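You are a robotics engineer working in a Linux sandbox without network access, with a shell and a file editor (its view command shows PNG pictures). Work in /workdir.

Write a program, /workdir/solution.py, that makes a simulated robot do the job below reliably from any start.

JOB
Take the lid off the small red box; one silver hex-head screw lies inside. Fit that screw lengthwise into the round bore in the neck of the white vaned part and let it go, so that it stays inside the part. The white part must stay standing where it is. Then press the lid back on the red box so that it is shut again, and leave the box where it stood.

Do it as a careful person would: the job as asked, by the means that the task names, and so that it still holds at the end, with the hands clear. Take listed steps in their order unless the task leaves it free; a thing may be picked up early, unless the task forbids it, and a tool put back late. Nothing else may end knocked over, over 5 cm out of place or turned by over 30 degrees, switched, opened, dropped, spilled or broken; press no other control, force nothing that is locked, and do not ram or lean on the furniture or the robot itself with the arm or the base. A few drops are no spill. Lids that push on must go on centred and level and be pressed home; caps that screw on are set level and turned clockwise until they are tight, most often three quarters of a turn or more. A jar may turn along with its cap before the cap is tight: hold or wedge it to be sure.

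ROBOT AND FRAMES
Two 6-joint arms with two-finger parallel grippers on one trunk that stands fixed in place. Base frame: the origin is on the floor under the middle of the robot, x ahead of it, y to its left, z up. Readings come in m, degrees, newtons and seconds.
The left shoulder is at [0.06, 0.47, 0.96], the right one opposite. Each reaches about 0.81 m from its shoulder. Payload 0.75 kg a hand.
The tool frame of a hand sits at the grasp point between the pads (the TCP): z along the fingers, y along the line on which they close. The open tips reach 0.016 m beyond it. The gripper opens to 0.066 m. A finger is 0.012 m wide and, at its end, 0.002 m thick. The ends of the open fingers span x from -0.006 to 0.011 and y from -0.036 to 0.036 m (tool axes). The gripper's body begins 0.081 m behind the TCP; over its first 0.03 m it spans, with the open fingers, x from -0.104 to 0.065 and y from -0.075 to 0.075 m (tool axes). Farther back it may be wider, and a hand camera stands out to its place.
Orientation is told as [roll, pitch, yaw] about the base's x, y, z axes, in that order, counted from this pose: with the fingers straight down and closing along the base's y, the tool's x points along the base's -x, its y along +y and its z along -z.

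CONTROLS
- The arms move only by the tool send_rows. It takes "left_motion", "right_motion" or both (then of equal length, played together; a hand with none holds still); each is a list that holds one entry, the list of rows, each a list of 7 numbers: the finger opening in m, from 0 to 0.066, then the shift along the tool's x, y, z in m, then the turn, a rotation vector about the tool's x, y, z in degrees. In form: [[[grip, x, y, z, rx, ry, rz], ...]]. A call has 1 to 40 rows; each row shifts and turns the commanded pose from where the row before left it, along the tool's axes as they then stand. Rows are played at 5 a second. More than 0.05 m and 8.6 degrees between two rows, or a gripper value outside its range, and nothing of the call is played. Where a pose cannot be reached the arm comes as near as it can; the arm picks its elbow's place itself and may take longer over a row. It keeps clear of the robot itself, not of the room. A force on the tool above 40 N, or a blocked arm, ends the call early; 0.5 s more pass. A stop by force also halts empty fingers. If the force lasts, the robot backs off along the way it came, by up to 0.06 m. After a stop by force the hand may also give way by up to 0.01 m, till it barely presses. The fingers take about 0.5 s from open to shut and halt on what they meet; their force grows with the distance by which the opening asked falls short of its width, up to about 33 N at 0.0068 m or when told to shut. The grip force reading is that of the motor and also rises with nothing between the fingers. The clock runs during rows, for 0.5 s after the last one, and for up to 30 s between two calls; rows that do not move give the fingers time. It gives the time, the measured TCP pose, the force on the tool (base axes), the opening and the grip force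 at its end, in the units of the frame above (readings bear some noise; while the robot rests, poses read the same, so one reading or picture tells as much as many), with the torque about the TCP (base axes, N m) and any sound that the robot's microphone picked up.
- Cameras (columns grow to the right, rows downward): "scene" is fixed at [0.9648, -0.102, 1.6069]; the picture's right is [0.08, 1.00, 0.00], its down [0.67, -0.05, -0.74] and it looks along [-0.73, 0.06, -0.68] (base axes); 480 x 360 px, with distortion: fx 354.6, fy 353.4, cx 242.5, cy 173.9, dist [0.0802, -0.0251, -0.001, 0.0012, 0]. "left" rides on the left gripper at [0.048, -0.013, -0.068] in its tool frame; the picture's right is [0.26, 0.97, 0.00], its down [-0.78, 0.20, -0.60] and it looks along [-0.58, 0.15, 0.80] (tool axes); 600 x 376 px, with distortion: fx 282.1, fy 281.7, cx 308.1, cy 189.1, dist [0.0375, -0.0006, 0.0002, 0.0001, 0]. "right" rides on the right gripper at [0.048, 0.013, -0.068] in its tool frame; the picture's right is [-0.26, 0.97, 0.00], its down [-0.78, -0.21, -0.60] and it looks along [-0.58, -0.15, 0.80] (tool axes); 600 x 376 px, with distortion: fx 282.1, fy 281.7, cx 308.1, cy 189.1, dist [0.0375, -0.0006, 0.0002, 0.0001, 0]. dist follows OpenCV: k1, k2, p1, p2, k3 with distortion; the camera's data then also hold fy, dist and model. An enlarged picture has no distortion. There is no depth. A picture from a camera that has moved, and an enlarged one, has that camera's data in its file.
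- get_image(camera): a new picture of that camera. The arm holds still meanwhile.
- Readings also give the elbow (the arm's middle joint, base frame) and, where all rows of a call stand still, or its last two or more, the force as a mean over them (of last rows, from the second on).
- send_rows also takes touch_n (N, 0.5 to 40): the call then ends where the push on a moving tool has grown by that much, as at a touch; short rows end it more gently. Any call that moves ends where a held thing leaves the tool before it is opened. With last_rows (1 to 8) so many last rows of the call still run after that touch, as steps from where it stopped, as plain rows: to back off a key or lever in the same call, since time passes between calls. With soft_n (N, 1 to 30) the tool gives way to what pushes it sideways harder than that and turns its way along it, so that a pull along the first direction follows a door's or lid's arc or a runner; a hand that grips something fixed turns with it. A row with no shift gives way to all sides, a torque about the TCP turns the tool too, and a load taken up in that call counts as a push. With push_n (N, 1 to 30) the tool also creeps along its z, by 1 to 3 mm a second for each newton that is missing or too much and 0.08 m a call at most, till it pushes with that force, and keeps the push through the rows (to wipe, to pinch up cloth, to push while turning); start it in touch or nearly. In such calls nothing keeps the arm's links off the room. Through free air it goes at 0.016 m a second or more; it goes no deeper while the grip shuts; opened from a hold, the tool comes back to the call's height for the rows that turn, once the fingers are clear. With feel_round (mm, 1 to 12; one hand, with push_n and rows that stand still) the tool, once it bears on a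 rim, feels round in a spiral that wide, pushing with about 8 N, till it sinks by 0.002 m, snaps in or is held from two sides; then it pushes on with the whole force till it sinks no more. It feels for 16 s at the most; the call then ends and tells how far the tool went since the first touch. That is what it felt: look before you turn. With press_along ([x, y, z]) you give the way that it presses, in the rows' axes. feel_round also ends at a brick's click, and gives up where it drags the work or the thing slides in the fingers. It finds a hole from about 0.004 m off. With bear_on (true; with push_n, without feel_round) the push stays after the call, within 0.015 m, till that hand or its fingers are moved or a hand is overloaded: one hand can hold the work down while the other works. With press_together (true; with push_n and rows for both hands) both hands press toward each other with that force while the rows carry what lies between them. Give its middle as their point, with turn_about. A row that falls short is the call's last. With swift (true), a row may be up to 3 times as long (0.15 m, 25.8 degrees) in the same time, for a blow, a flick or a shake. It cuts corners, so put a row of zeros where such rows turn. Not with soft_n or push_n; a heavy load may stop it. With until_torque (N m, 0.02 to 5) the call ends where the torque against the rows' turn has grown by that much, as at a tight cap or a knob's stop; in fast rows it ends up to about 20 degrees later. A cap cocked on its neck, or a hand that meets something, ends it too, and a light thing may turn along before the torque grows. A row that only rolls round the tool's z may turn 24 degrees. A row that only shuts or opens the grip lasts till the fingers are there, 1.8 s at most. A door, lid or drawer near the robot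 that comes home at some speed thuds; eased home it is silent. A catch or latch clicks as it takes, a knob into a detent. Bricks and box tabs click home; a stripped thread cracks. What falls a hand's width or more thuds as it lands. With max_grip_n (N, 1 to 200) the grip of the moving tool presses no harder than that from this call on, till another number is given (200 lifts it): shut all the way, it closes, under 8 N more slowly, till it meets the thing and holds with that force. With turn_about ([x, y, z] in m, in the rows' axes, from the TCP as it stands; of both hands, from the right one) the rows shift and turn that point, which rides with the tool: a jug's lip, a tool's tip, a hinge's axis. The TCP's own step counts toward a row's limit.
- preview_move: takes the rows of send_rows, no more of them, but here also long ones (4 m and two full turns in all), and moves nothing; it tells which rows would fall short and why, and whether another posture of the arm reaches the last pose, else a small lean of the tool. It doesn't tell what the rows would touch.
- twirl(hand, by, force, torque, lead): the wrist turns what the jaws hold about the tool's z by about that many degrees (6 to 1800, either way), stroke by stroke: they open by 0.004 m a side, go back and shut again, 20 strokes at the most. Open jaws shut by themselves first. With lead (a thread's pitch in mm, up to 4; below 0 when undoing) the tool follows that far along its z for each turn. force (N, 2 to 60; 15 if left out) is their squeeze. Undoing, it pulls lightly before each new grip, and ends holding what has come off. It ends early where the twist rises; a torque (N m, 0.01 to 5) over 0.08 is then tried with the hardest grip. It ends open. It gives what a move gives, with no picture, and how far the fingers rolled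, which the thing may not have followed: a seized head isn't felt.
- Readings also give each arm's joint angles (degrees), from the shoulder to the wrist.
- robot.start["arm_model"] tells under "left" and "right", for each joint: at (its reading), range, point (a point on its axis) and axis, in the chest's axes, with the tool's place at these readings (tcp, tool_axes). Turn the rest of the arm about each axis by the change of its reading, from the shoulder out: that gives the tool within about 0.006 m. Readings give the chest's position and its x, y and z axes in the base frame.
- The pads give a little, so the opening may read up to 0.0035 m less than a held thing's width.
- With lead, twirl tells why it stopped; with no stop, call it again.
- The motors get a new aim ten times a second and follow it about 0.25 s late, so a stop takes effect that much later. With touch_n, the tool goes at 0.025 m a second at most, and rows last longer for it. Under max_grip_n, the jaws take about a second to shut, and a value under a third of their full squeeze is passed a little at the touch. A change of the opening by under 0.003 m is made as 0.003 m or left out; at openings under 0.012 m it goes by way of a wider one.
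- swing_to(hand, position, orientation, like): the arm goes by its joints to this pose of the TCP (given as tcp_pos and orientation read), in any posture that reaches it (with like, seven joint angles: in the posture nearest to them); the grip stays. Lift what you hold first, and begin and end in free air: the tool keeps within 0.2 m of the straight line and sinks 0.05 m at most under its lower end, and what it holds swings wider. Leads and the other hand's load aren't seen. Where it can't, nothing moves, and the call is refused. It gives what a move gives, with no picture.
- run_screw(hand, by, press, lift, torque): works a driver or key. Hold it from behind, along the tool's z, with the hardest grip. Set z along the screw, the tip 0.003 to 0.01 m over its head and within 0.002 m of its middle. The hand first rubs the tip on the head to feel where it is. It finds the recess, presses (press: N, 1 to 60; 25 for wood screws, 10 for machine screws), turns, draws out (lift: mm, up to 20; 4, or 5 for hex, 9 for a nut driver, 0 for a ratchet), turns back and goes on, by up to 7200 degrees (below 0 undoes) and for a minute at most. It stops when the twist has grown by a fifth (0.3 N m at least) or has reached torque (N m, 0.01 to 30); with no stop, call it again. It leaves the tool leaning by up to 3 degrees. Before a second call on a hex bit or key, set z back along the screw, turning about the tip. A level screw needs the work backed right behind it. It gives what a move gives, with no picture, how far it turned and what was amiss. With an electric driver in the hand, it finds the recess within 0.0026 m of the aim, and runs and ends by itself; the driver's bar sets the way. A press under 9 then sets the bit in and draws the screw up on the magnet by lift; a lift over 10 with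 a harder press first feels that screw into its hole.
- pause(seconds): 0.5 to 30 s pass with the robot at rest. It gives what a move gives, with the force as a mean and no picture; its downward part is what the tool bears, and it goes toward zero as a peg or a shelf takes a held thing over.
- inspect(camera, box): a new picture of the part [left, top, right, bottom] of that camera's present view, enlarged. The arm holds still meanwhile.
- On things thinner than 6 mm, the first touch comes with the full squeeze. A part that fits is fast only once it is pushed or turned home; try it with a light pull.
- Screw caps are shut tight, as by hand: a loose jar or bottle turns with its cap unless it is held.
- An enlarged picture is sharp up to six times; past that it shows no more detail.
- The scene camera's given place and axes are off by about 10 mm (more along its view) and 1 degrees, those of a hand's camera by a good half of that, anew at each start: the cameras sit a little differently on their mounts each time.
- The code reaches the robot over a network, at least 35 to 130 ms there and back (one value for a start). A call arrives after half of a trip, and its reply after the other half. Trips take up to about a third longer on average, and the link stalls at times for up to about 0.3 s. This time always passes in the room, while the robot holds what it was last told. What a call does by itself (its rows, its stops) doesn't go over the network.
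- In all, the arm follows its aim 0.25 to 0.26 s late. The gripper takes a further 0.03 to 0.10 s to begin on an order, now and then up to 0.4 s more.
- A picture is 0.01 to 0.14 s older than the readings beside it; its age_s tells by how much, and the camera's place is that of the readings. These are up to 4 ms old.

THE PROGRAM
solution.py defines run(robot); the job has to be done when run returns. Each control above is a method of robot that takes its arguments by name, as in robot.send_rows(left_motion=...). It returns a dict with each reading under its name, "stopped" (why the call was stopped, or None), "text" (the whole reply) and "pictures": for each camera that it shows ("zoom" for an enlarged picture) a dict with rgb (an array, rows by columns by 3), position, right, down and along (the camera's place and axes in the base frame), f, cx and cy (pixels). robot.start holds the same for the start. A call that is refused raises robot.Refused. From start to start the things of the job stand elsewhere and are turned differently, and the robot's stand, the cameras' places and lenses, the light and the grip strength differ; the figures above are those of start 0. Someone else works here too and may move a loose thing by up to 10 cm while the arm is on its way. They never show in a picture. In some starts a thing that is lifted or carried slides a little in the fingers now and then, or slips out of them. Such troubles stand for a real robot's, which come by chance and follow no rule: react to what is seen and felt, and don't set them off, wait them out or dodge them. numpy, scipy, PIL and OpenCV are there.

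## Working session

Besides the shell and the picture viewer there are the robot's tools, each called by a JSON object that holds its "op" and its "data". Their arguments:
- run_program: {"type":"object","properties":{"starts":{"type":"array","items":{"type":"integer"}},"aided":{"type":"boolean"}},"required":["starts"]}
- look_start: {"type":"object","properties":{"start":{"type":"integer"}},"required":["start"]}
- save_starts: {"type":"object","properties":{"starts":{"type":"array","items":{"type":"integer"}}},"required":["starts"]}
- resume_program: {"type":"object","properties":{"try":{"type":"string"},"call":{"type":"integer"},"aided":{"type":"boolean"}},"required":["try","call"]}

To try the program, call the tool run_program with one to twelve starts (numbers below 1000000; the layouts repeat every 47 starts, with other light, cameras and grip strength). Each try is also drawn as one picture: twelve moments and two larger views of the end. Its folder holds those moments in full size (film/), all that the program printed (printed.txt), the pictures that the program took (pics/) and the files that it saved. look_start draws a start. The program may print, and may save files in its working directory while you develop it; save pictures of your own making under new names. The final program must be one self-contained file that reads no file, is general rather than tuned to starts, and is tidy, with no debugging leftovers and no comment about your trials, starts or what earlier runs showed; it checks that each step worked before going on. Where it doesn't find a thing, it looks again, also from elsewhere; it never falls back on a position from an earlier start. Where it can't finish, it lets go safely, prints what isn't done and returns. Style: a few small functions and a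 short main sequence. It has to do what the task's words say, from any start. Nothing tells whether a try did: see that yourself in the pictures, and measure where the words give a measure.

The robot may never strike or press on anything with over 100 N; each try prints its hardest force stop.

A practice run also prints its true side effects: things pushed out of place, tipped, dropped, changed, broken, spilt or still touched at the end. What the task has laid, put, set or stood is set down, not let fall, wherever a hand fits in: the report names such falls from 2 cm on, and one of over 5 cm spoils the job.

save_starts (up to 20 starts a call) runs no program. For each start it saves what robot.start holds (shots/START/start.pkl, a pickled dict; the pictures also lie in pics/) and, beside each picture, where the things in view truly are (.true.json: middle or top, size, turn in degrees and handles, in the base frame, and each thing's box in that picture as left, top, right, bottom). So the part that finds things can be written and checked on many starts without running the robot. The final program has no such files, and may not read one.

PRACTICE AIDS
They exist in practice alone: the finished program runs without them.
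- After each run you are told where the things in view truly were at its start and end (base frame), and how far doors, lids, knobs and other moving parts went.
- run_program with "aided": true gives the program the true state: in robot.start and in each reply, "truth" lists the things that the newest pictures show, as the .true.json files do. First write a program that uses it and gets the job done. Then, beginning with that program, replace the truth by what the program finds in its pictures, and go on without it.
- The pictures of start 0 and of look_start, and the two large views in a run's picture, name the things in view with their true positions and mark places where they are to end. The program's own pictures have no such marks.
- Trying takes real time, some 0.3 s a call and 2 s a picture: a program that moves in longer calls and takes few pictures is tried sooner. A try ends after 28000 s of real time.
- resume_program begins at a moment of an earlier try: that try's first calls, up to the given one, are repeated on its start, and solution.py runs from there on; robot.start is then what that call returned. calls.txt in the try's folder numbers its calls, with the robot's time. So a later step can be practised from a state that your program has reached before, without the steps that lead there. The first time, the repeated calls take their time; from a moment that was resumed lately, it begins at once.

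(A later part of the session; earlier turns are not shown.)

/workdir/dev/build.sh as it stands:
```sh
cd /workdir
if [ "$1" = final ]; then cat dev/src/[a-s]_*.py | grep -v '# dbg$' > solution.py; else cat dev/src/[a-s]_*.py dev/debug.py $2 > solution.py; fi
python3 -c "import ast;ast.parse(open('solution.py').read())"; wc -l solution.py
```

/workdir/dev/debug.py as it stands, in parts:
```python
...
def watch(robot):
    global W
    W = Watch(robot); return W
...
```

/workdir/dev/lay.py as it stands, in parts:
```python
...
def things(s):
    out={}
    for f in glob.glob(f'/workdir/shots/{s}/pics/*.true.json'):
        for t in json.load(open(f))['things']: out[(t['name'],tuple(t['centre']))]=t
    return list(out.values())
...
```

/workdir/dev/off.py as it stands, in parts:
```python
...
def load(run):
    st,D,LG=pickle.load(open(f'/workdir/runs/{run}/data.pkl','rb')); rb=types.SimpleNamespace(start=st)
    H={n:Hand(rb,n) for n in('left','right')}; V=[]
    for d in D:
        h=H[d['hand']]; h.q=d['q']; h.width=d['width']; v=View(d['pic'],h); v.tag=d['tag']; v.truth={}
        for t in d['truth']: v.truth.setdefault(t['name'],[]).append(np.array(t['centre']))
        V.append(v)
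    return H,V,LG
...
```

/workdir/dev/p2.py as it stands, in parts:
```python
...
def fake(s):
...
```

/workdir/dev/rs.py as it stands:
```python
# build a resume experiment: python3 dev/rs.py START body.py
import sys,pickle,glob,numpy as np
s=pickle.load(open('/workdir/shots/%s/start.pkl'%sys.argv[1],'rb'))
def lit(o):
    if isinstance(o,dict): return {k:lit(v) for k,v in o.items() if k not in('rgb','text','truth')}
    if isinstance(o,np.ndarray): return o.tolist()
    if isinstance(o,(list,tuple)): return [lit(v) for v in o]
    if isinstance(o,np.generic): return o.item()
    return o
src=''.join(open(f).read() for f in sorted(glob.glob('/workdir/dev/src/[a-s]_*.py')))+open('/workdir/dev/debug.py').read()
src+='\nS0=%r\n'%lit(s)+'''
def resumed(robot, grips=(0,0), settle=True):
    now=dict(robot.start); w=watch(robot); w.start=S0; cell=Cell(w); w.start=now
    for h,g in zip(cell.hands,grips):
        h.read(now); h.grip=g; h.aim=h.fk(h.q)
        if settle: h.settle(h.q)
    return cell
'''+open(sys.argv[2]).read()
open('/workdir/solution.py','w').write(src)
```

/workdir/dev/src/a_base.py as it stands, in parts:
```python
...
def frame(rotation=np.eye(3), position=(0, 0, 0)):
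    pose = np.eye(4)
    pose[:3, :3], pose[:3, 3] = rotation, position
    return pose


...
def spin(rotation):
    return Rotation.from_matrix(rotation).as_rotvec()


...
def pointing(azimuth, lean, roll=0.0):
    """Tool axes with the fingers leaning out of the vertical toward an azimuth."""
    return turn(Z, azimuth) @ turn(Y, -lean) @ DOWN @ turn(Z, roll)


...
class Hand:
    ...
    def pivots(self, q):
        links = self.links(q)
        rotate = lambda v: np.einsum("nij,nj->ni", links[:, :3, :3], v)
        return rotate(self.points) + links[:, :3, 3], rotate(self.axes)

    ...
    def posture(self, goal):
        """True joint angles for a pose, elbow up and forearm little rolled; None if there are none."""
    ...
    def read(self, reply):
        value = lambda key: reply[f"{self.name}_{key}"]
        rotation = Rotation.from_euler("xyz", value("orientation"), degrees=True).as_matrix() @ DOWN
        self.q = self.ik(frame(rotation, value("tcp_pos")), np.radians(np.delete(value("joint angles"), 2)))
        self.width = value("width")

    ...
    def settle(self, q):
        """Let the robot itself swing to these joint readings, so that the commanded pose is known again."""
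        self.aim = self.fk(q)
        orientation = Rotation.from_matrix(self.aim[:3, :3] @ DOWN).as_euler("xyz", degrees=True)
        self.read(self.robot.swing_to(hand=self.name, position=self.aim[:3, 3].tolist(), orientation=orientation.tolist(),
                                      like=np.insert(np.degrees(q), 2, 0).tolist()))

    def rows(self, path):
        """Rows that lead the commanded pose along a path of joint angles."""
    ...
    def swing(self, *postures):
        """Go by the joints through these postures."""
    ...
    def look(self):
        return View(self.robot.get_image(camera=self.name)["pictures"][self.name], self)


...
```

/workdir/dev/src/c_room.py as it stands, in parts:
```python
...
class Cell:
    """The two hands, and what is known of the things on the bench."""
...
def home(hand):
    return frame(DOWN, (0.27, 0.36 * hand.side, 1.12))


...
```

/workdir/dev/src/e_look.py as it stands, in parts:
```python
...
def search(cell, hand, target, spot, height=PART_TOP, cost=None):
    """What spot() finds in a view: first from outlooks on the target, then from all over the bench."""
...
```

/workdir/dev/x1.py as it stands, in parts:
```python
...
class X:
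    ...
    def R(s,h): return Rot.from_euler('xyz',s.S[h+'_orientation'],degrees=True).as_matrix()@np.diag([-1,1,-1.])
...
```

```bash
cd /workdir; ls runs/067_start4 runs/067_start4/film; tail -5 runs/067_start4/calls.txt | cut -c1-400; ls runs/067_start0/pics | tr '\n' ' '; cat dev/mont.py; cat dev/off.py
```

```text
runs/067_start4:
calls.txt
film
film.png
pics
printed.txt
solution.py

runs/067_start4/film:
00_0s.png
01_9s.png
02_23s.png
03_30s.png
04_39s.png
05_46s.png
06_66s.png
07_77s.png
08_89s.png
09_102s.png
10_123s.png
11_123s.png
35 104.8 s get_image
36 113.7 s send_rows
37 115.9 s send_rows
38 116.0 s get_image
39 123.3 s send_rows
000_left.json 000_left.png 000_right.json 000_right.png 000_scene.json 000_scene.png 005_left.json 005_left.png 007_left.json 007_left.png 010_left.json 010_left.png 014_right.json 014_right.png 016_right.json 016_right.png 019_right.json 019_right.png 023_left.json 023_left.png 027_left.json 027_left.png 031_left.json 031_left.png 035_left.json 035_left.png 039_left.json 039_left.png 044_right.json 044_right.png 047_right.json 047_right.png 051_right.json 051_right.png 055_right.json 055_right.png 061_right.json 061_right.png 067_left.json 067_left.png 083_right.json 083_right.png import sys,glob,cv2,numpy as np
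# usage: mont.py cols scale files...
cols=int(sys.argv[1]); sc=float(sys.argv[2]); fs=sys.argv[3:]
ims=[]
for f in fs:
    im=cv2.imread(f); c=np.zeros((376,600,3),np.uint8)
    k=min(600/im.shape[1],376/im.shape[0],1); im=cv2.resize(im,None,fx=k,fy=k,interpolation=cv2.INTER_AREA)
    c[:im.shape[0],:im.shape[1]]=im[:376,:600]
    cv2.putText(c,'/'.join(f.split('/')[-3:]).replace('pics/','')[:-4],(5,18),0,0.55,(0,255,255),1); ims.append(cv2.resize(c,None,fx=sc,fy=sc,interpolation=cv2.INTER_AREA if sc<1 else cv2.INTER_CUBIC))
while len(ims)%cols: ims.append(ims[0]*0)
cv2.imwrite('/workdir/dev/v.png',np.vstack([np.hstack(ims[i:i+cols]) for i in range(0,len(ims),cols)]))
import pickle,glob,sys,types,time
import numpy as np
np.set_printoptions(precision=2,suppress=True,linewidth=200)
for f in sorted(glob.glob('/workdir/dev/src/[a-s]_*.py')): exec(compile(open(f).read(),f,'exec'))
def load(run):
    st,D,LG=pickle.load(open(f'/workdir/runs/{run}/data.pkl','rb')); rb=types.SimpleNamespace(start=st)
    H={n:Hand(rb,n) for n in('left','right')}; V=[]
    for d in D:
        h=H[d['hand']]; h.q=d['q']; h.width=d['width']; v=View(d['pic'],h); v.tag=d['tag']; v.truth={}
        for t in d['truth']: v.truth.setdefault(t['name'],[]).append(np.array(t['centre']))
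        V.append(v)
    return H,V,LG
RUNS=[f'021_start{s}' for s in(0,1,3,5,10,17,21,27,33,42,43)]
def sheet(ims,cols,sc=1,name='/workdir/dev/v.png'):
    ims=[cv2.resize(np.clip(i if i.ndim==3 else np.dstack([i]*3),0,255).astype(np.uint8),None,fx=sc,fy=sc,interpolation=cv2.INTER_AREA if sc<1 else cv2.INTER_CUBIC) for i in ims]
    h=max(i.shape[0] for i in ims); w=max(i.shape[1] for i in ims); S=np.zeros((-(-len(ims)//cols)*h,cols*w,3),np.uint8)
    for k,i in enumerate(ims): S[k//cols*h:k//cols*h+i.shape[0],k%cols*w:k%cols*w+i.shape[1]]=i
    cv2.imwrite(name,S[:,:,::-1])
```

View /workdir/runs/067_start4/film.png

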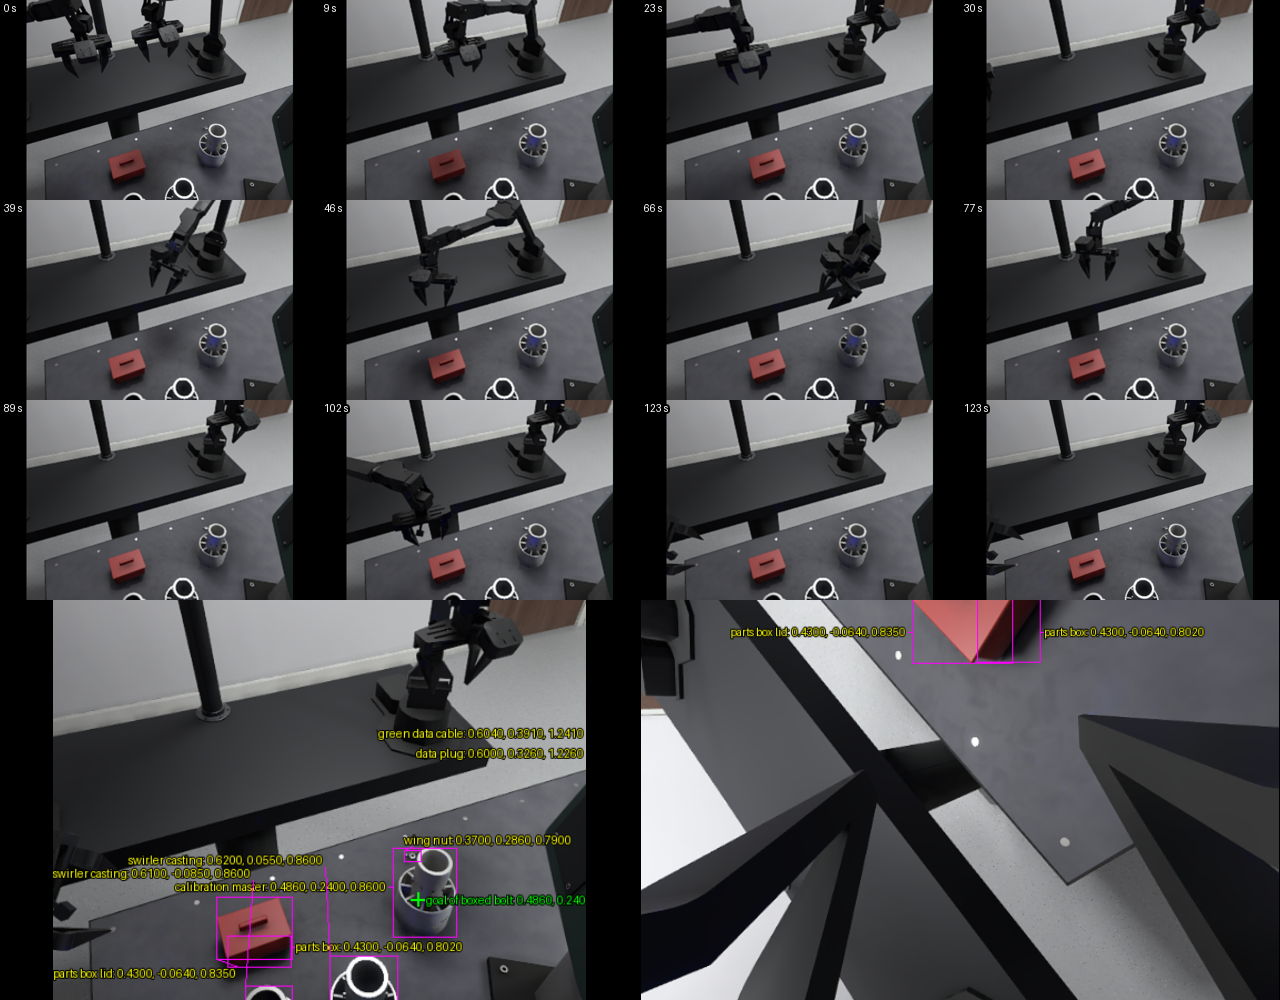

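```bash
cd /workdir; cat > dev/t.py <<'E'
def run(robot):
    print({k:v for k,v in robot.start.items() if k.startswith('right')})
    cell=resumed(robot,(OPEN,OPEN),False); L,R=cell.hands
    print(R.pivots(R.q)[0]*1e3)
    L.settle(L.q)
    for az,lean in ((-80,80),(-60,85)):
        L.swing(L.posture(frame(pointing(az,lean),(0.28,0.05,1.12)))); L.look()
E
python3 dev/rs.py 4 dev/t.py
```

```text
(no output)
```

{"op": "resume_program", "data": {"try": "067_start4", "call": 39, "aided": true}}

```text
start 4: the program ran to its end; ended at 141 s after 6 calls; force stops 0; side effects: none; picture: runs/087_start4/film.png
truly, at the start (base frame, m): parts box middle [0.43, -0.064, 0.802], turned -90.0 degrees; calibration master middle [0.486, 0.24, 0.86], turned 27.0 degrees; parts box lid middle [0.43, -0.064, 0.835], turned -90.0 degrees; wing nut middle [0.37, 0.286, 0.79], turned -90.0 degrees; data plug middle [0.6, 0.326, 1.226], turned -120.0 degrees; swirler casting middle [0.61, -0.085, 0.86], turned 170.0 degrees; green data cable middle [0.604, 0.391, 1.241]
truly, at the end (base frame, m): parts box middle [0.43, -0.064, 0.802], turned -90.0 degrees; calibration master middle [0.486, 0.24, 0.86], turned 27.0 degrees; parts box lid middle [0.43, -0.064, 0.835], turned -90.0 degrees; swirler casting middle [0.61, -0.085, 0.86], turned 170.0 degrees; swirler casting middle [0.62, 0.055, 0.86], turned -170.0 degrees; wing nut middle [0.37, 0.286, 0.79], turned -90.0 degrees; data plug middle [0.6, 0.326, 1.226], turned -120.0 degrees
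{'right_tcp_pos': [0.4316, -0.2495, 1.0184], 'right_orientation': [-34.8, 22.5, -139.7], 'right_contact_force': [10.8, 9.3, 3.2], 'right_wrist_torque': [0.22, 0.39, 0.24], 'right_width': 0.0659, 'right_grip_force': 0.0, 'right_joint angles': [13.1, 11.3, 0.0, 92.7, 41.8, 78.3, 135.9], 'right_elbow': [0.174, -0.4429, 1.243], "right joints allow a turn about the tool's z of": [30.0, -310.0]}
[[  60.  -469.8  911.8]
 [  60.  -469.8  959.8]
 [ 173.9 -443.2 1242.4]
 [ 362.9 -399.1 1194.1]
 [ 457.4 -377.  1169.9]
 [ 443.9 -310.2 1090.5]]
   TEXT 1 the right wrist leant on something, up to 10 N
   TEXT 1 hardest press of base, trunk or arm so far: 36 N
   TEXT 1 stops so far: 1
   TEXT 2 hardest press of base, trunk or arm so far: 36 N
   TEXT 2 stops so far: 1
   TEXT 3 hardest press of base, trunk or arm so far: 36 N
   TEXT 3 stops so far: 1
   TEXT 5 hardest press of base, trunk or arm so far: 36 N
   TEXT 5 stops so far: 1
```

```bash
cd /workdir; ls runs/087_start4/pics; python3 dev/mont.py 2 1 runs/087_start4/pics/00[1-9]*left.png runs/087_start4/pics/000_scene.png runs/087_start4/pics/000_right.png
```

```text
058_left.json
058_left.png
061_left.json
061_left.png[ WARN:0@0.008] global loadsave.cpp:275 findDecoder imread_('runs/087_start4/pics/00[1-9]*left.png'): can't open/read file: check file path/integrity
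Traceback (most recent call last):
  File "/workdir/dev/mont.py", line 7, in <module>
    k=min(600/im.shape[1],376/im.shape[0],1); im=cv2.resize(im,None,fx=k,fy=k,interpolation=cv2.INTER_AREA)
              ^^^^^^^^
AttributeError: 'NoneType' object has no attribute 'shape'
```

View /workdir/dev/v.png

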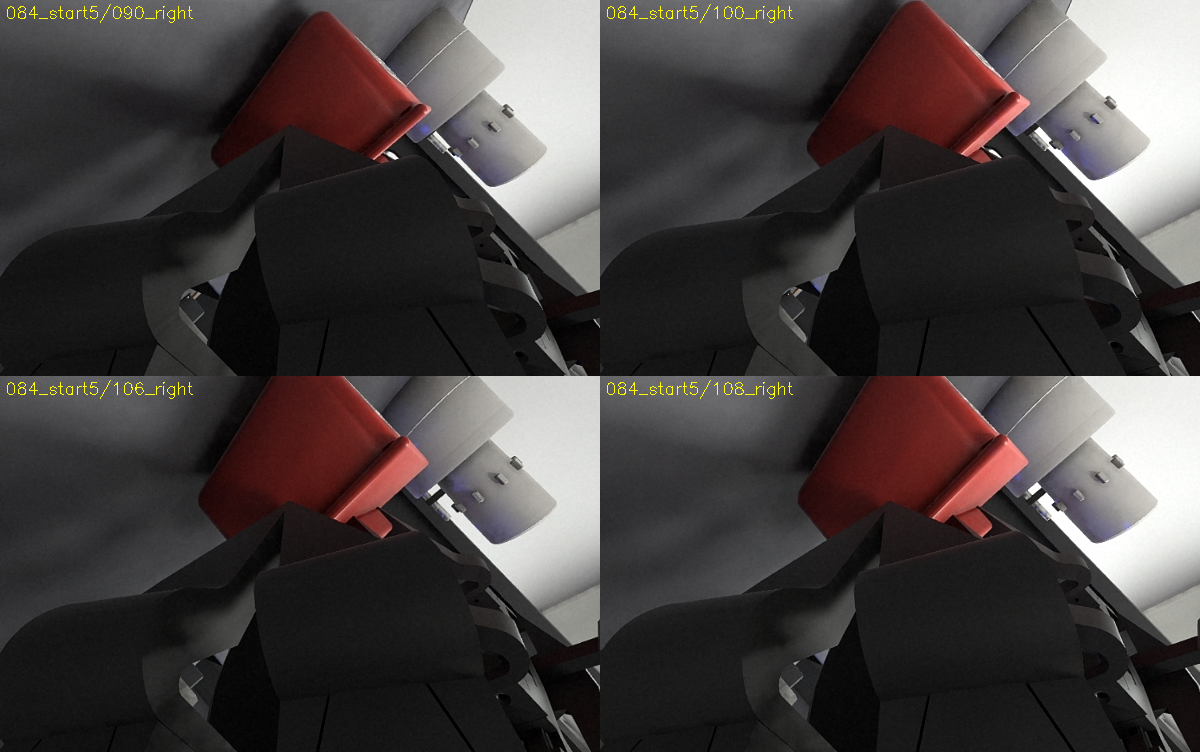

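```bash
cd /workdir; python3 dev/mont.py 2 1 runs/087_start4/pics/*left.png runs/067_start4/pics/000_right.png $(ls runs/067_start4/pics/0*_right.png | tail -1)
```

```text
(no output)
```

View /workdir/dev/v.png

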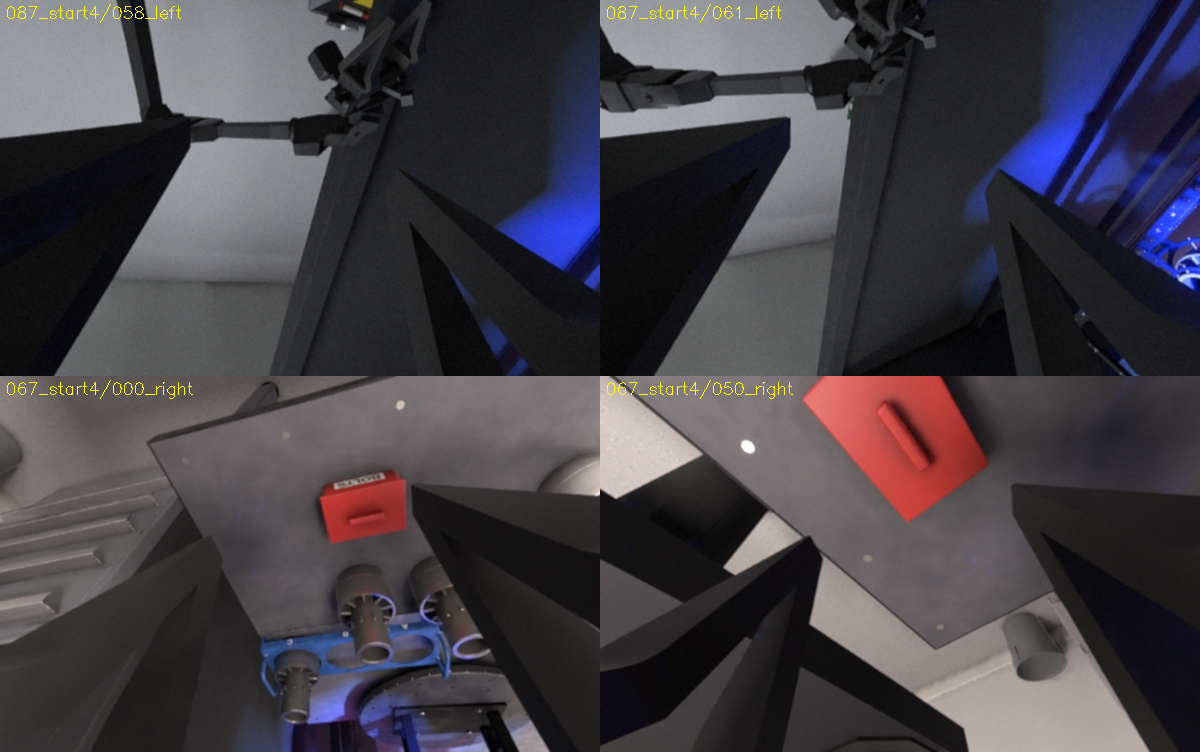

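```bash
cd /workdir; cat dev/lay.py | head -20; python3 - <<'E'
import sys; sys.path.insert(0,'dev'); from lay import things
import numpy as np
for s in range(47):
    th=things(s)+(things(s+47) if s+47<60 else []); g=lambda n:sorted({tuple(np.round(t['centre'][:2],3)) for t in th if t['name']==n})
    f=lambda l:' '.join('%.3f,%.3f'%tuple(x) for x in l)
    print(s,'box',f(g('parts box')[:1]),'W',f(g('calibration master')[:1]),'cast',f([c for c in g('swirler casting') if c[0]<.72][:1]),'plug',f(g('data plug')[:1]))
E
cat > dev/t.py <<'E'
def run(robot):
    robot=watch(robot); cell=Cell(robot)
    for h in cell.hands: h.settle(h.posture(home(h)))
    for h in cell.hands:
        for y,az in ((0.08,35),(0.40,-5),(0.5,-25)):
            h.swing(h.posture(frame(pointing(az*h.side,110),(0.30,y*h.side,1.15)))); h.look()
        h.swing(h.posture(home(h)))
E
bash dev/build.sh dbg dev/t.py
```

```text
import json,glob,numpy as np,pickle
def things(s):
    out={}
    for f in glob.glob(f'/workdir/shots/{s}/pics/*.true.json'):
        for t in json.load(open(f))['things']: out[(t['name'],tuple(t['centre']))]=t
    return list(out.values())
if __name__=='__main__':
  rows=[]
  for s in range(47):
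    th=things(s)+(things(s+47) if s+47<60 else [])
    g=lambda n:sorted({tuple(t['centre'][:2]) for t in th if t['name']==n})
    b=g('parts box'); w=g('calibration master'); c=[x for x in g('swirler casting') if x[0]<.72]
    d=lambda p,sg:round(float(np.hypot(p[0]-.06,p[1]-.47*sg)),2)
    rows.append((b[0][1] if b else 9,s,b,w,c,[(d(p[0],1),d(p[0],-1)) for p in (b,w) if p]))
  for r in sorted(rows): print(*r[1:])
0 box 0.430,0.073 W 0.367,0.327 cast 0.610,-0.085 plug 0.600,0.326
1 box 0.380,-0.110 W 0.433,0.131 cast 0.560,-0.135 plug 
2 box 0.430,0.110 W 0.466,0.252 cast  plug 0.600,0.276
3 box 0.480,-0.289 W 0.512,0.006 cast 0.660,-0.185 plug 0.650,0.226
4 box 0.430,-0.064 W 0.486,0.240 cast 0.610,-0.085 plug 0.600,0.326
5 box 0.430,0.116 W 0.376,0.307 cast  plug 0.600,0.326
6 box 0.430,-0.024 W 0.465,0.121 cast 0.620,-0.095 plug 0.600,0.176
7 box 0.430,-0.253 W 0.480,-0.020 cast 0.610,-0.185 plug 0.600,0.226
8 box 0.420,-0.100 W 0.499,0.147 cast  plug 0.650,0.226
9 box 0.480,-0.099 W 0.503,0.100 cast  plug 
10 box 0.372,0.000 W 0.457,0.150 cast 0.610,-0.085 plug 
11 box 0.430,-0.105 W 0.378,0.124 cast 0.610,-0.135 plug 
12 box 0.480,-0.150 W 0.442,0.026 cast  plug 
13 box 0.430,-0.134 W 0.496,0.136 cast 0.610,-0.135 plug 
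14 box 0.430,-0.016 W 0.494,0.152 cast 0.610,-0.185 plug 0.600,0.226
15 box 0.430,-0.094 W 0.446,0.051 cast 0.620,0.055 plug 
16 box 0.430,-0.062 W 0.537,0.125 cast 0.610,-0.185 plug 0.600,0.226
17 box 0.430,-0.092 W 0.332,0.146 cast 0.610,-0.085 plug 
18 box 0.430,0.057 W 0.422,0.201 cast 0.610,-0.185 plug 0.600,0.226
19 box 0.430,-0.167 W 0.476,0.050 cast  plug 0.600,0.326
20 box 0.380,-0.098 W 0.377,0.101 cast 0.560,-0.135 plug 0.550,0.276
21 box 0.410,-0.050 W 0.477,0.222 cast 0.560,-0.135 plug 0.550,0.276
22 box 0.430,-0.214 W 0.481,0.093 cast 0.610,-0.135 plug 0.600,0.276
23 box 0.448,-0.050 W 0.475,0.225 cast  plug 
24 box 0.430,-0.004 W 0.420,0.240 cast 0.610,-0.135 plug 0.600,0.276
25 box 0.380,-0.237 W 0.409,-0.034 cast 0.560,-0.135 plug 0.550,0.276
26 box 0.430,-0.123 W 0.461,0.049 cast 0.610,-0.085 plug 
27 box 0.545,-0.050 W 0.430,0.162 cast  plug 0.650,0.276
28 box 0.430,0.035 W 0.490,0.269 cast 0.610,-0.135 plug 0.600,0.276
29 box 0.431,-0.050 W 0.519,0.121 cast  plug 
30 box 0.430,-0.097 W 0.475,0.125 cast  plug 0.600,0.176
31 box 0.480,0.027 W 0.460,0.187 cast  plug 0.650,0.276
32 box 0.380,-0.087 W 0.333,0.167 cast 0.560,-0.085 plug 
33 box 0.430,-0.234 W 0.375,-0.003 cast  plug 0.600,0.276
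34 box 0.430,-0.141 W 0.469,0.104 cast 0.610,-0.135 plug 0.600,0.276
35 box 0.430,-0.133 W 0.513,0.076 cast 0.610,-0.185 plug 0.600,0.226
36 box 0.480,-0.106 W 0.467,0.152 cast  plug 
37 box 0.430,-0.082 W 0.446,0.108 cast 0.620,0.055 plug 
38 box 0.380,0.081 W 0.435,0.383 cast  plug 0.550,0.326
39 box 0.380,-0.125 W 0.325,0.110 cast 0.560,-0.135 plug 
40 box 0.480,-0.065 W 0.404,0.184 cast  plug 0.650,0.226
41 box 0.430,0.052 W 0.353,0.188 cast  plug 
42 box 0.430,-0.223 W 0.438,-0.062 cast  plug 0.600,0.276
43 box 0.430,-0.172 W 0.403,-0.046 cast 0.620,0.005 plug 0.600,0.276
44 box 0.380,-0.102 W 0.385,0.061 cast 0.560,-0.085 plug 
45 box 0.430,-0.220 W 0.398,0.034 cast  plug 0.600,0.276
46 box 0.414,-0.100 W 0.422,0.069 cast 0.560,-0.185 plug 
1245 solution.py
```

{"op": "run_program", "data": {"starts": [4], "aided": true}}

```text
start 4: the program crashed; ended at 3 s after 2 calls; force stops 0; side effects: none; picture: runs/088_start4/film.png
truly, at the start (base frame, m): parts box middle [0.43, -0.064, 0.802], turned -90.0 degrees; calibration master middle [0.486, 0.24, 0.86], turned 27.0 degrees; parts box lid middle [0.43, -0.064, 0.835], turned -90.0 degrees; wing nut middle [0.37, 0.286, 0.79], turned -90.0 degrees; data plug middle [0.6, 0.326, 1.226], turned -120.0 degrees; swirler casting middle [0.61, -0.085, 0.86], turned 170.0 degrees; green data cable middle [0.604, 0.391, 1.241]
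truly, at the end (base frame, m): parts box middle [0.43, -0.064, 0.802], turned -90.0 degrees; calibration master middle [0.486, 0.24, 0.86], turned 27.0 degrees; data plug middle [0.6, 0.326, 1.226], turned -120.0 degrees; wing nut middle [0.37, 0.286, 0.79], turned -90.0 degrees; green data cable middle [0.604, 0.391, 1.241]; parts box lid middle [0.43, -0.064, 0.835], turned -90.0 degrees
Traceback (most recent call last):
  File "solution.py", line 1244, in run
    h.swing(h.posture(frame(pointing(az*h.side,110),(0.30,y*h.side,1.15)))); h.look()
    ~~~~~~~^^^^^^^^^^^^^^^^^^^^^^^^^^^^^^^^^^^^^^^^^^^^^^^^^^^^^^^^^^^^^^^^
  File "solution.py", line 224, in swing
    for q in np.array(postures) - self.error:
             ~~~~~~~~~~~~~~~~~~~^~~~~~~~~~~~
TypeError: unsupported operand type(s) for -: 'NoneType' and 'float'
```

```bash
cd /workdir; python3 dev/mont.py 3 1 $(ls runs/088_start4/pics/*.png | grep -v 000_)
```

```text
Traceback (most recent call last):
  File "/workdir/dev/mont.py", line 11, in <module>
    cv2.imwrite('/workdir/dev/v.png',np.vstack([np.hstack(ims[i:i+cols]) for i in range(0,len(ims),cols)]))
                                     ~~~~~~~~~^^^^^^^^^^^^^^^^^^^^^^^^^^^^^^^^^^^^^^^^^^^^^^^^^^^^^^^^^^^^
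ValueError: need at least one array to concatenate
```

View /workdir/dev/v.png

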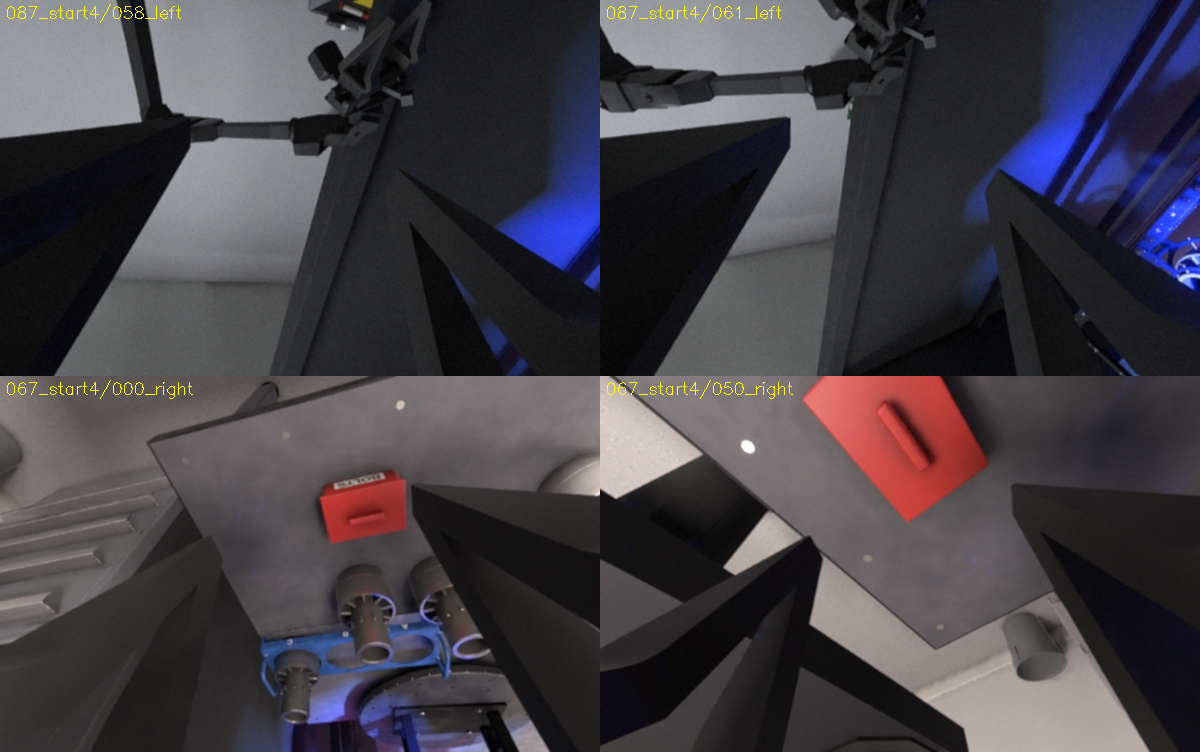

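```bash
cd /workdir; cat > /tmp/a.py <<'E'
exec(open('/workdir/dev/p2.py').read().split("if __name__")[0])
c=fake(4)
for h in c.hands:
  for x,y,z,az,lean in ((0.28,0.08,1.15,20,100),(0.3,0.2,1.25,15,110),(0.33,0.40,1.25,0,100),(0.3,0.55,1.25,-15,100),(0.3,0.62,1.2,-30,100),(0.3,0.15,1.0,20,100)):
    q=h.posture(frame(pointing(az*h.side,lean),(x,y*h.side,z))); print(h.name,y,q if q is None else np.degrees(q))
E
python3 /tmp/a.py
```

```text
left 0.08 None
left 0.2 None
left 0.4 [ 43.83 -51.5  137.24  80.05 -43.83 -85.8 ]
left 0.55 [-69.07 -42.79 133.74 -79.9  -84.34  87.98]
left 0.62 None
left 0.15 [ 81.91  28.83 110.74 -87.46 105.28 138.84]
right 0.08 None
right 0.2 None
right 0.4 [ 43.58 -51.55 137.26  80.05 -43.58 -85.78]
right 0.55 [-69.14 -42.67 133.66 -79.9  -84.41  87.97]
right 0.62 None
right 0.15 [ 81.88  28.81 110.85 -87.47 105.25 138.91]
```

```bash
cd /workdir; cat > dev/t.py <<'E'
P=((0.28,0.05,1.08,25,45),(0.3,0.3,1.12,10,55),(0.3,0.58,1.1,-20,50))
def run(robot):
    robot=watch(robot); cell=Cell(robot)
    for h in cell.hands: h.settle(h.posture(home(h)))
    for h in cell.hands:
        for x,y,z,az,lean in P:
            h.swing(h.posture(frame(pointing(az*h.side,lean),(x,y*h.side,z)))); h.look()
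        h.swing(h.posture(home(h)))
E
cat > /tmp/a.py <<'E'
exec(open('/workdir/dev/p2.py').read().split("if __name__")[0]); exec(open('/workdir/dev/t.py').read())
c=fake(4)
for h in c.hands:
  for x,y,z,az,lean in P:
    q=h.posture(frame(pointing(az*h.side,lean),(x,y*h.side,z))); print(h.name,y,q if q is None else np.degrees(q))
E
python3 /tmp/a.py; bash dev/build.sh dbg dev/t.py
```

```text
left 0.05 [ 79.15  27.02  58.9  -44.65 102.86  97.16]
left 0.3 [ 68.34 -27.51 121.08 -54.93  78.41  86.16]
left 0.58 [-59.28 -32.52 125.63  49.84  79.8  -85.51]
right 0.05 [ 79.13  26.93  59.08 -44.64 102.79  97.21]
right 0.3 [ 68.28 -27.56 121.14 -54.93  78.36  86.13]
right 0.58 [-59.34 -32.42 125.56  49.84  79.83 -85.56]
1246 solution.py
```

{"op": "run_program", "data": {"starts": [4], "aided": true}}

```text
start 4: the program ran to its end; ended at 80 s after 20 calls; force stops 0; side effects: none; picture: runs/089_start4/film.png
truly, at the start (base frame, m): parts box middle [0.43, -0.064, 0.802], turned -90.0 degrees; calibration master middle [0.486, 0.24, 0.86], turned 27.0 degrees; parts box lid middle [0.43, -0.064, 0.835], turned -90.0 degrees; wing nut middle [0.37, 0.286, 0.79], turned -90.0 degrees; data plug middle [0.6, 0.326, 1.226], turned -120.0 degrees; swirler casting middle [0.61, -0.085, 0.86], turned 170.0 degrees; green data cable middle [0.604, 0.391, 1.241]
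truly, at the end (base frame, m): parts box middle [0.43, -0.064, 0.802], turned -90.0 degrees; calibration master middle [0.486, 0.24, 0.86], turned 27.0 degrees; data plug middle [0.6, 0.326, 1.226], turned -120.0 degrees; green data cable middle [0.604, 0.391, 1.241]; wing nut middle [0.37, 0.286, 0.79], turned -90.0 degrees; grey trigger cable middle [0.604, 0.382, 1.27]; trigger plug middle [0.609, 0.331, 1.268], turned -120.0 degrees; camera box data socket middle [0.629, 0.309, 1.226], slid to -0.0 (shut 0.0, open 0.0); camera box trigger socket middle [0.637, 0.315, 1.268], slid to 0.0 (shut 0.0, open 0.0); black link cable middle [0.657, 0.489, 1.161]; parts box lid middle [0.43, -0.064, 0.835], turned -90.0 degrees
truly, parts that move: camera box data socket slides from 0 (shut) to 0 (open) mm: -0 at the start, -0 to -0 on the way, -0 at the end; camera box trigger socket slides from 0 (shut) to 0 (open) mm: 0 at the start, 0 to 0 on the way, 0 at the end; spray can button slides from 0 (shut) to 4 (open) mm: -0 at the start, -0 to -0 on the way, -0 at the end
```

```bash
cd /workdir; rm dev/v.png; python3 dev/mont.py 3 1 $(ls runs/089_start4/pics/*.png | grep -v 000_)
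```

```text
(no output)
```

View /workdir/dev/v.png

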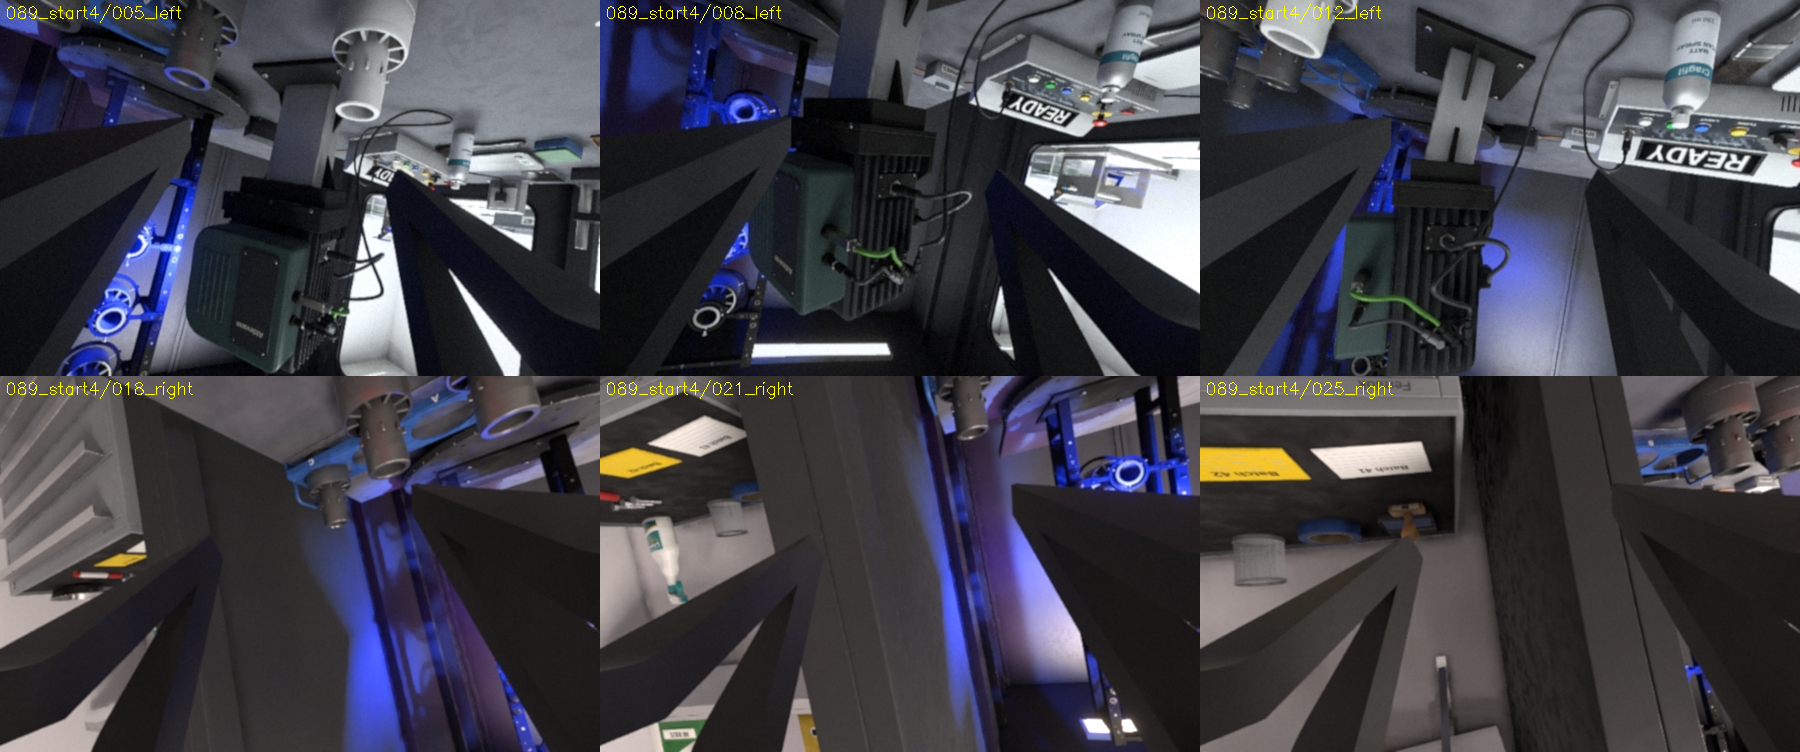

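```bash
cd /workdir; cat > /tmp/a.py <<'E'
import json,numpy as np,cv2
def ray(n,px):
    d=json.load(open(f'/workdir/runs/089_start4/pics/{n}.json')); K=np.array([[d['f'],0,d['cx']],[0,d['fy'],d['cy']],[0,0,1]])
    u=cv2.undistortPoints(np.array([[px]],float),K,np.array(d['dist']))[0,0]
    return np.array(d['position']), u[0]*np.array(d['right'])+u[1]*np.array(d['down'])+np.array(d['along'])
for n,pts in (('018_right',[(125,30),(145,165),(178,15),(200,150)]),('021_right',[(143,10),(245,370),(205,130),(275,370)]),('025_right',[(345,5),(420,370),(415,5),(500,370),(265,5),(300,370)])):
    for p in pts:
        o,r=ray(n,p); print(n,p,o.round(3),'y at x=.45,.5,.55:',[round(o[1]+r[1]/r[0]*(x-o[0]),3) for x in (.45,.5,.55)], 'z',round(o[2]+r[2]/r[0]*(.5-o[0]),2))
for p in [(125,20),(178,15),(288,88)]:
    o,r=ray('018_right',p); print(p,(o+r*(0.78-o[2])/r[2]).round(3))
E
python3 /tmp/a.py
```

```text
018_right (125, 30) [ 0.21  -0.006  1.096] y at x=.45,.5,.55: [np.float64(-0.509), np.float64(-0.614), np.float64(-0.719)] z 0.57
018_right (145, 165) [ 0.21  -0.006  1.096] y at x=.45,.5,.55: [np.float64(-0.49), np.float64(-0.591), np.float64(-0.692)] z 0.89
018_right (178, 15) [ 0.21  -0.006  1.096] y at x=.45,.5,.55: [np.float64(-0.345), np.float64(-0.415), np.float64(-0.486)] z 0.66
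018_right (200, 150) [ 0.21  -0.006  1.096] y at x=.45,.5,.55: [np.float64(-0.337), np.float64(-0.405), np.float64(-0.474)] z 0.92
021_right (143, 10) [ 0.221 -0.273  1.122] y at x=.45,.5,.55: [np.float64(-0.477), np.float64(-0.521), np.float64(-0.566)] z 0.88
021_right (245, 370) [ 0.221 -0.273  1.122] y at x=.45,.5,.55: [np.float64(-0.452), np.float64(-0.492), np.float64(-0.531)] z 1.32
021_right (205, 130) [ 0.221 -0.273  1.122] y at x=.45,.5,.55: [np.float64(-0.439), np.float64(-0.475), np.float64(-0.512)] z 1.03
021_right (275, 370) [ 0.221 -0.273  1.122] y at x=.45,.5,.55: [np.float64(-0.42), np.float64(-0.452), np.float64(-0.484)] z 1.32
025_right (345, 5) [ 0.218 -0.595  1.108] y at x=.45,.5,.55: [np.float64(-0.48), np.float64(-0.455), np.float64(-0.43)] z 0.89
025_right (420, 370) [ 0.218 -0.595  1.108] y at x=.45,.5,.55: [np.float64(-0.487), np.float64(-0.464), np.float64(-0.44)] z 1.28
025_right (415, 5) [ 0.218 -0.595  1.108] y at x=.45,.5,.55: [np.float64(-0.409), np.float64(-0.369), np.float64(-0.329)] z 0.9
025_right (500, 370) [ 0.218 -0.595  1.108] y at x=.45,.5,.55: [np.float64(-0.416), np.float64(-0.377), np.float64(-0.338)] z 1.31
025_right (265, 5) [ 0.218 -0.595  1.108] y at x=.45,.5,.55: [np.float64(-0.553), np.float64(-0.544), np.float64(-0.535)] z 0.88
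025_right (300, 370) [ 0.218 -0.595  1.108] y at x=.45,.5,.55: [np.float64(-0.583), np.float64(-0.581), np.float64(-0.578)] z 1.25
(125, 20) [ 0.376 -0.351  0.78 ]
(178, 15) [ 0.418 -0.299  0.78 ]
(288, 88) [ 0.68  -0.326  0.78 ]
```

```bash
cd /workdir; cat > dev/t.py <<'E'
def run(robot):
    cell=Cell(robot)
    for h in cell.hands: h.settle(h.posture(home(h)))
    h=cell.hands[0]
    import re
    for y in (0.0,0.15):
      for z in (0.8,0.86,0.92,1.0,1.1):
        cur=h.aim; rows=[]; xs=np.arange(0.34,0.0,-0.02)
        for p in [frame(DOWN,(0.34,y,1.05))]+[frame(DOWN,(x,y,z)) for x in xs]:
            st=inv(cur)@p; cur=p; rows.append([OPEN,*st[:3,3].tolist(),*np.degrees(spin(st[:3,:3])).tolist()])
        t=robot.preview_move(left_motion=[rows])["text"]
        m=re.search(r"row (\d+)",t)
        print(y,z,m and round(xs[int(m.group(1))-2],2),[l[:200] for l in t.splitlines() if 'row' in l][:1])
E
bash dev/build.sh dbg dev/t.py; grep -n "TEXT" runs/025_start25/printed.txt | cut -c1-300; head -12 runs/025_start25/printed.txt | cut -c1-200
```

```text
1251 solution.py
10:   TEXT 67 left hand out of reach, approached as far as the arm can: row 38 (row 38: the arm would meet the robot's body; short by 0.006 m and 2.0 degrees)
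 48 calibrated 10 1.46 [-1.6 -0.1 -0.2  2.9  0.9 -1.3] [-1.4  0.3 -0.5  0.6  0.   1.2]
 48    mouth [419.3 -40.5 940.7] 0.55 0.94
 48 done survey B(380.0 -237.0 802.0 y-90 t0) L(380.0 -237.0 835.0 y-90 t0) W(409.0 -34.0 860.0 y-88 t0)
 48 plan right [-0.  0.] -1 [  70.8   57.3   64.3   83.4  -17.7 -108.5]
 50    mouth [420.7 -39.4 939.5] 0.48 0.83
 52   located box right [-1.6  2. ] -0.7 [-0.1 -0.2 -0.1  0.9  0.1 -0. ] ('off', array([ 6. , -3.8]))
 57   at handle [-0.1  0.7  1.2]
 59   gripped 0.049 B(379.0 -237.0 803.0 y-90 t0) L(379.0 -237.0 836.0 y-90 t0) W(409.0 -34.0 860.0 y-88 t0)
 66    mouth [412.6 -35.5 940.8] 0.62 0.68
   TEXT 67 left hand out of reach, approached as far as the arm can: row 38 (row 38: the arm would meet the robot's body; short by 0.006 m and 2.0 degrees)
cpu 7 sim 198.7 calls 67
Traceback (most recent call last):
```

{"op": "run_program", "data": {"starts": [25], "aided": true}}

```text
start 25: the program ran to its end; ended at 3 s after 12 calls; force stops 0; side effects: none; picture: runs/090_start25/film.png
truly, at the start (base frame, m): parts box middle [0.38, -0.237, 0.802], turned -90.0 degrees; calibration master middle [0.409, -0.034, 0.86], turned -88.0 degrees; green data cable middle [0.554, 0.341, 1.241]; grey trigger cable middle [0.554, 0.332, 1.27]; data plug middle [0.55, 0.276, 1.226], turned -120.0 degrees; trigger plug middle [0.559, 0.281, 1.268], turned -120.0 degrees; parts box lid middle [0.38, -0.237, 0.835], turned -90.0 degrees; black scanner lead middle [0.662, 0.497, 0.937]; matting spray can middle [0.555, 0.665, 0.848], turned -90.0 degrees; scanner box middle [0.705, 0.292, 1.23], turned -120.0 degrees; swirler casting middle [0.56, -0.135, 0.86], turned 170.0 degrees
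truly, at the end (base frame, m): parts box middle [0.38, -0.237, 0.802], turned -90.0 degrees; calibration master middle [0.409, -0.034, 0.86], turned -88.0 degrees; green data cable middle [0.554, 0.341, 1.241]; data plug middle [0.55, 0.276, 1.226], turned -120.0 degrees; grey trigger cable middle [0.554, 0.332, 1.27]; parts box lid middle [0.38, -0.237, 0.835], turned -90.0 degrees; trigger plug middle [0.559, 0.281, 1.268], turned -120.0 degrees
0.0 0.8 0.02 ['left hand would fall short: row 1, 10, 11, 12, 13, 14, 15, 16, 17, 18 (row 1: the arm is stretched; short by 0.017 m and 0.0 degrees; no clear posture reaches the last pose from here)']
0.0 0.86 0.02 ['left hand would fall short: row 1 (row 1: the arm is stretched; short by 0.017 m and 0.0 degrees; another posture of the arm reaches the last pose)']
0.0 0.92 0.02 ['left hand would fall short: row 1 (row 1: the arm is stretched; short by 0.017 m and 0.0 degrees; another posture of the arm reaches the last pose)']
0.0 1.0 0.02 ['left hand would fall short: row 1 (row 1: the arm is stretched; short by 0.017 m and 0.0 degrees; another posture of the arm reaches the last pose)']
0.0 1.1 0.02 ['left hand would fall short: row 1, 2, 3, 4, 5, 6, 7 (row 1: the arm is stretched; short by 0.017 m and 0.0 degrees; another posture of the arm reaches the last pose)']
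0.15 0.8 0.18 ["left hand would fall short: row 10, 11, 12, 13, 14, 15, 16, 17, 18 (row 10: the arm would meet the robot's body; short by 0.017 m and 0.0 degrees; no clear posture reaches the last pose from here)"]
0.15 0.86 None ['every row is in reach']
0.15 0.92 None ['every row is in reach']
0.15 1.0 None ['every row is in reach']
0.15 1.1 None ['every row is in reach']
```

```bash
cd /workdir; cat > dev/t.py <<'E'
def run(robot):
    print({k:v for k,v in robot.start.items() if k.startswith('left')})
    cell=resumed(robot,(OPEN,0),False); L,R=cell.hands
    print(L.pivots(L.q)[0]*1e3)
    robot.get_image(camera="scene")
E
python3 dev/rs.py 25 dev/t.py
```

```text
(no output)
```

{"op": "resume_program", "data": {"try": "025_start25", "call": 67}}

```text
start 25: the program ran to its end; ended at 199 s after 1 calls; force stops 0; side effects: red box/cap is still touched; picture: runs/091_start25/film.png
truly, at the start (base frame, m): parts box middle [0.38, -0.237, 0.802], turned -90.0 degrees; calibration master middle [0.409, -0.034, 0.86], turned -88.0 degrees; green data cable middle [0.554, 0.341, 1.241]; grey trigger cable middle [0.554, 0.332, 1.27]; data plug middle [0.55, 0.276, 1.226], turned -120.0 degrees; trigger plug middle [0.559, 0.281, 1.268], turned -120.0 degrees; parts box lid middle [0.38, -0.237, 0.835], turned -90.0 degrees; black scanner lead middle [0.662, 0.497, 0.937]; matting spray can middle [0.555, 0.665, 0.848], turned -90.0 degrees; scanner box middle [0.705, 0.292, 1.23], turned -120.0 degrees; swirler casting middle [0.56, -0.135, 0.86], turned 170.0 degrees
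truly, at the end (base frame, m): parts box middle [0.352, -0.24, 0.803], turned -89.0 degrees; calibration master middle [0.409, -0.034, 0.86], turned -88.0 degrees; parts box lid middle [0.352, -0.24, 0.836], turned -89.0 degrees; swirler casting middle [0.56, -0.135, 0.86], turned 170.0 degrees; swirler casting middle [0.57, 0.005, 0.86], turned -170.0 degrees; blue component rack middle [0.735, -0.185, 0.83], turned -90.0 degrees
{'left_tcp_pos': [0.2495, -0.0708, 0.8565], 'left_orientation': [50.0, -45.2, -113.6], 'left_contact_force': [3.2, -4.7, 4.7], 'left_wrist_torque': [0.25, 0.24, -0.26], 'left_width': 0.0661, 'left_grip_force': 0.1, 'left_joint angles': [77.8, 33.2, 0.0, 107.2, 46.1, -29.5, -68.4], 'left_elbow': [0.105, 0.2611, 1.178], 'left hand out of reach, approached as far as the arm can': "row 38 (row 38: the arm would meet the robot's body; short by 0.006 m and 2.0 degrees)", "left joints allow a turn about the tool's z of": [0.0, -110.0]}
[[  60.1  469.9  912.1]
 [  60.1  469.9  960.1]
 [ 105.4  260.4 1178.4]
 [ 132.2  136.1 1024. ]
 [ 145.7   73.9  947. ]
 [ 200.2   -2.   899.4]]
```

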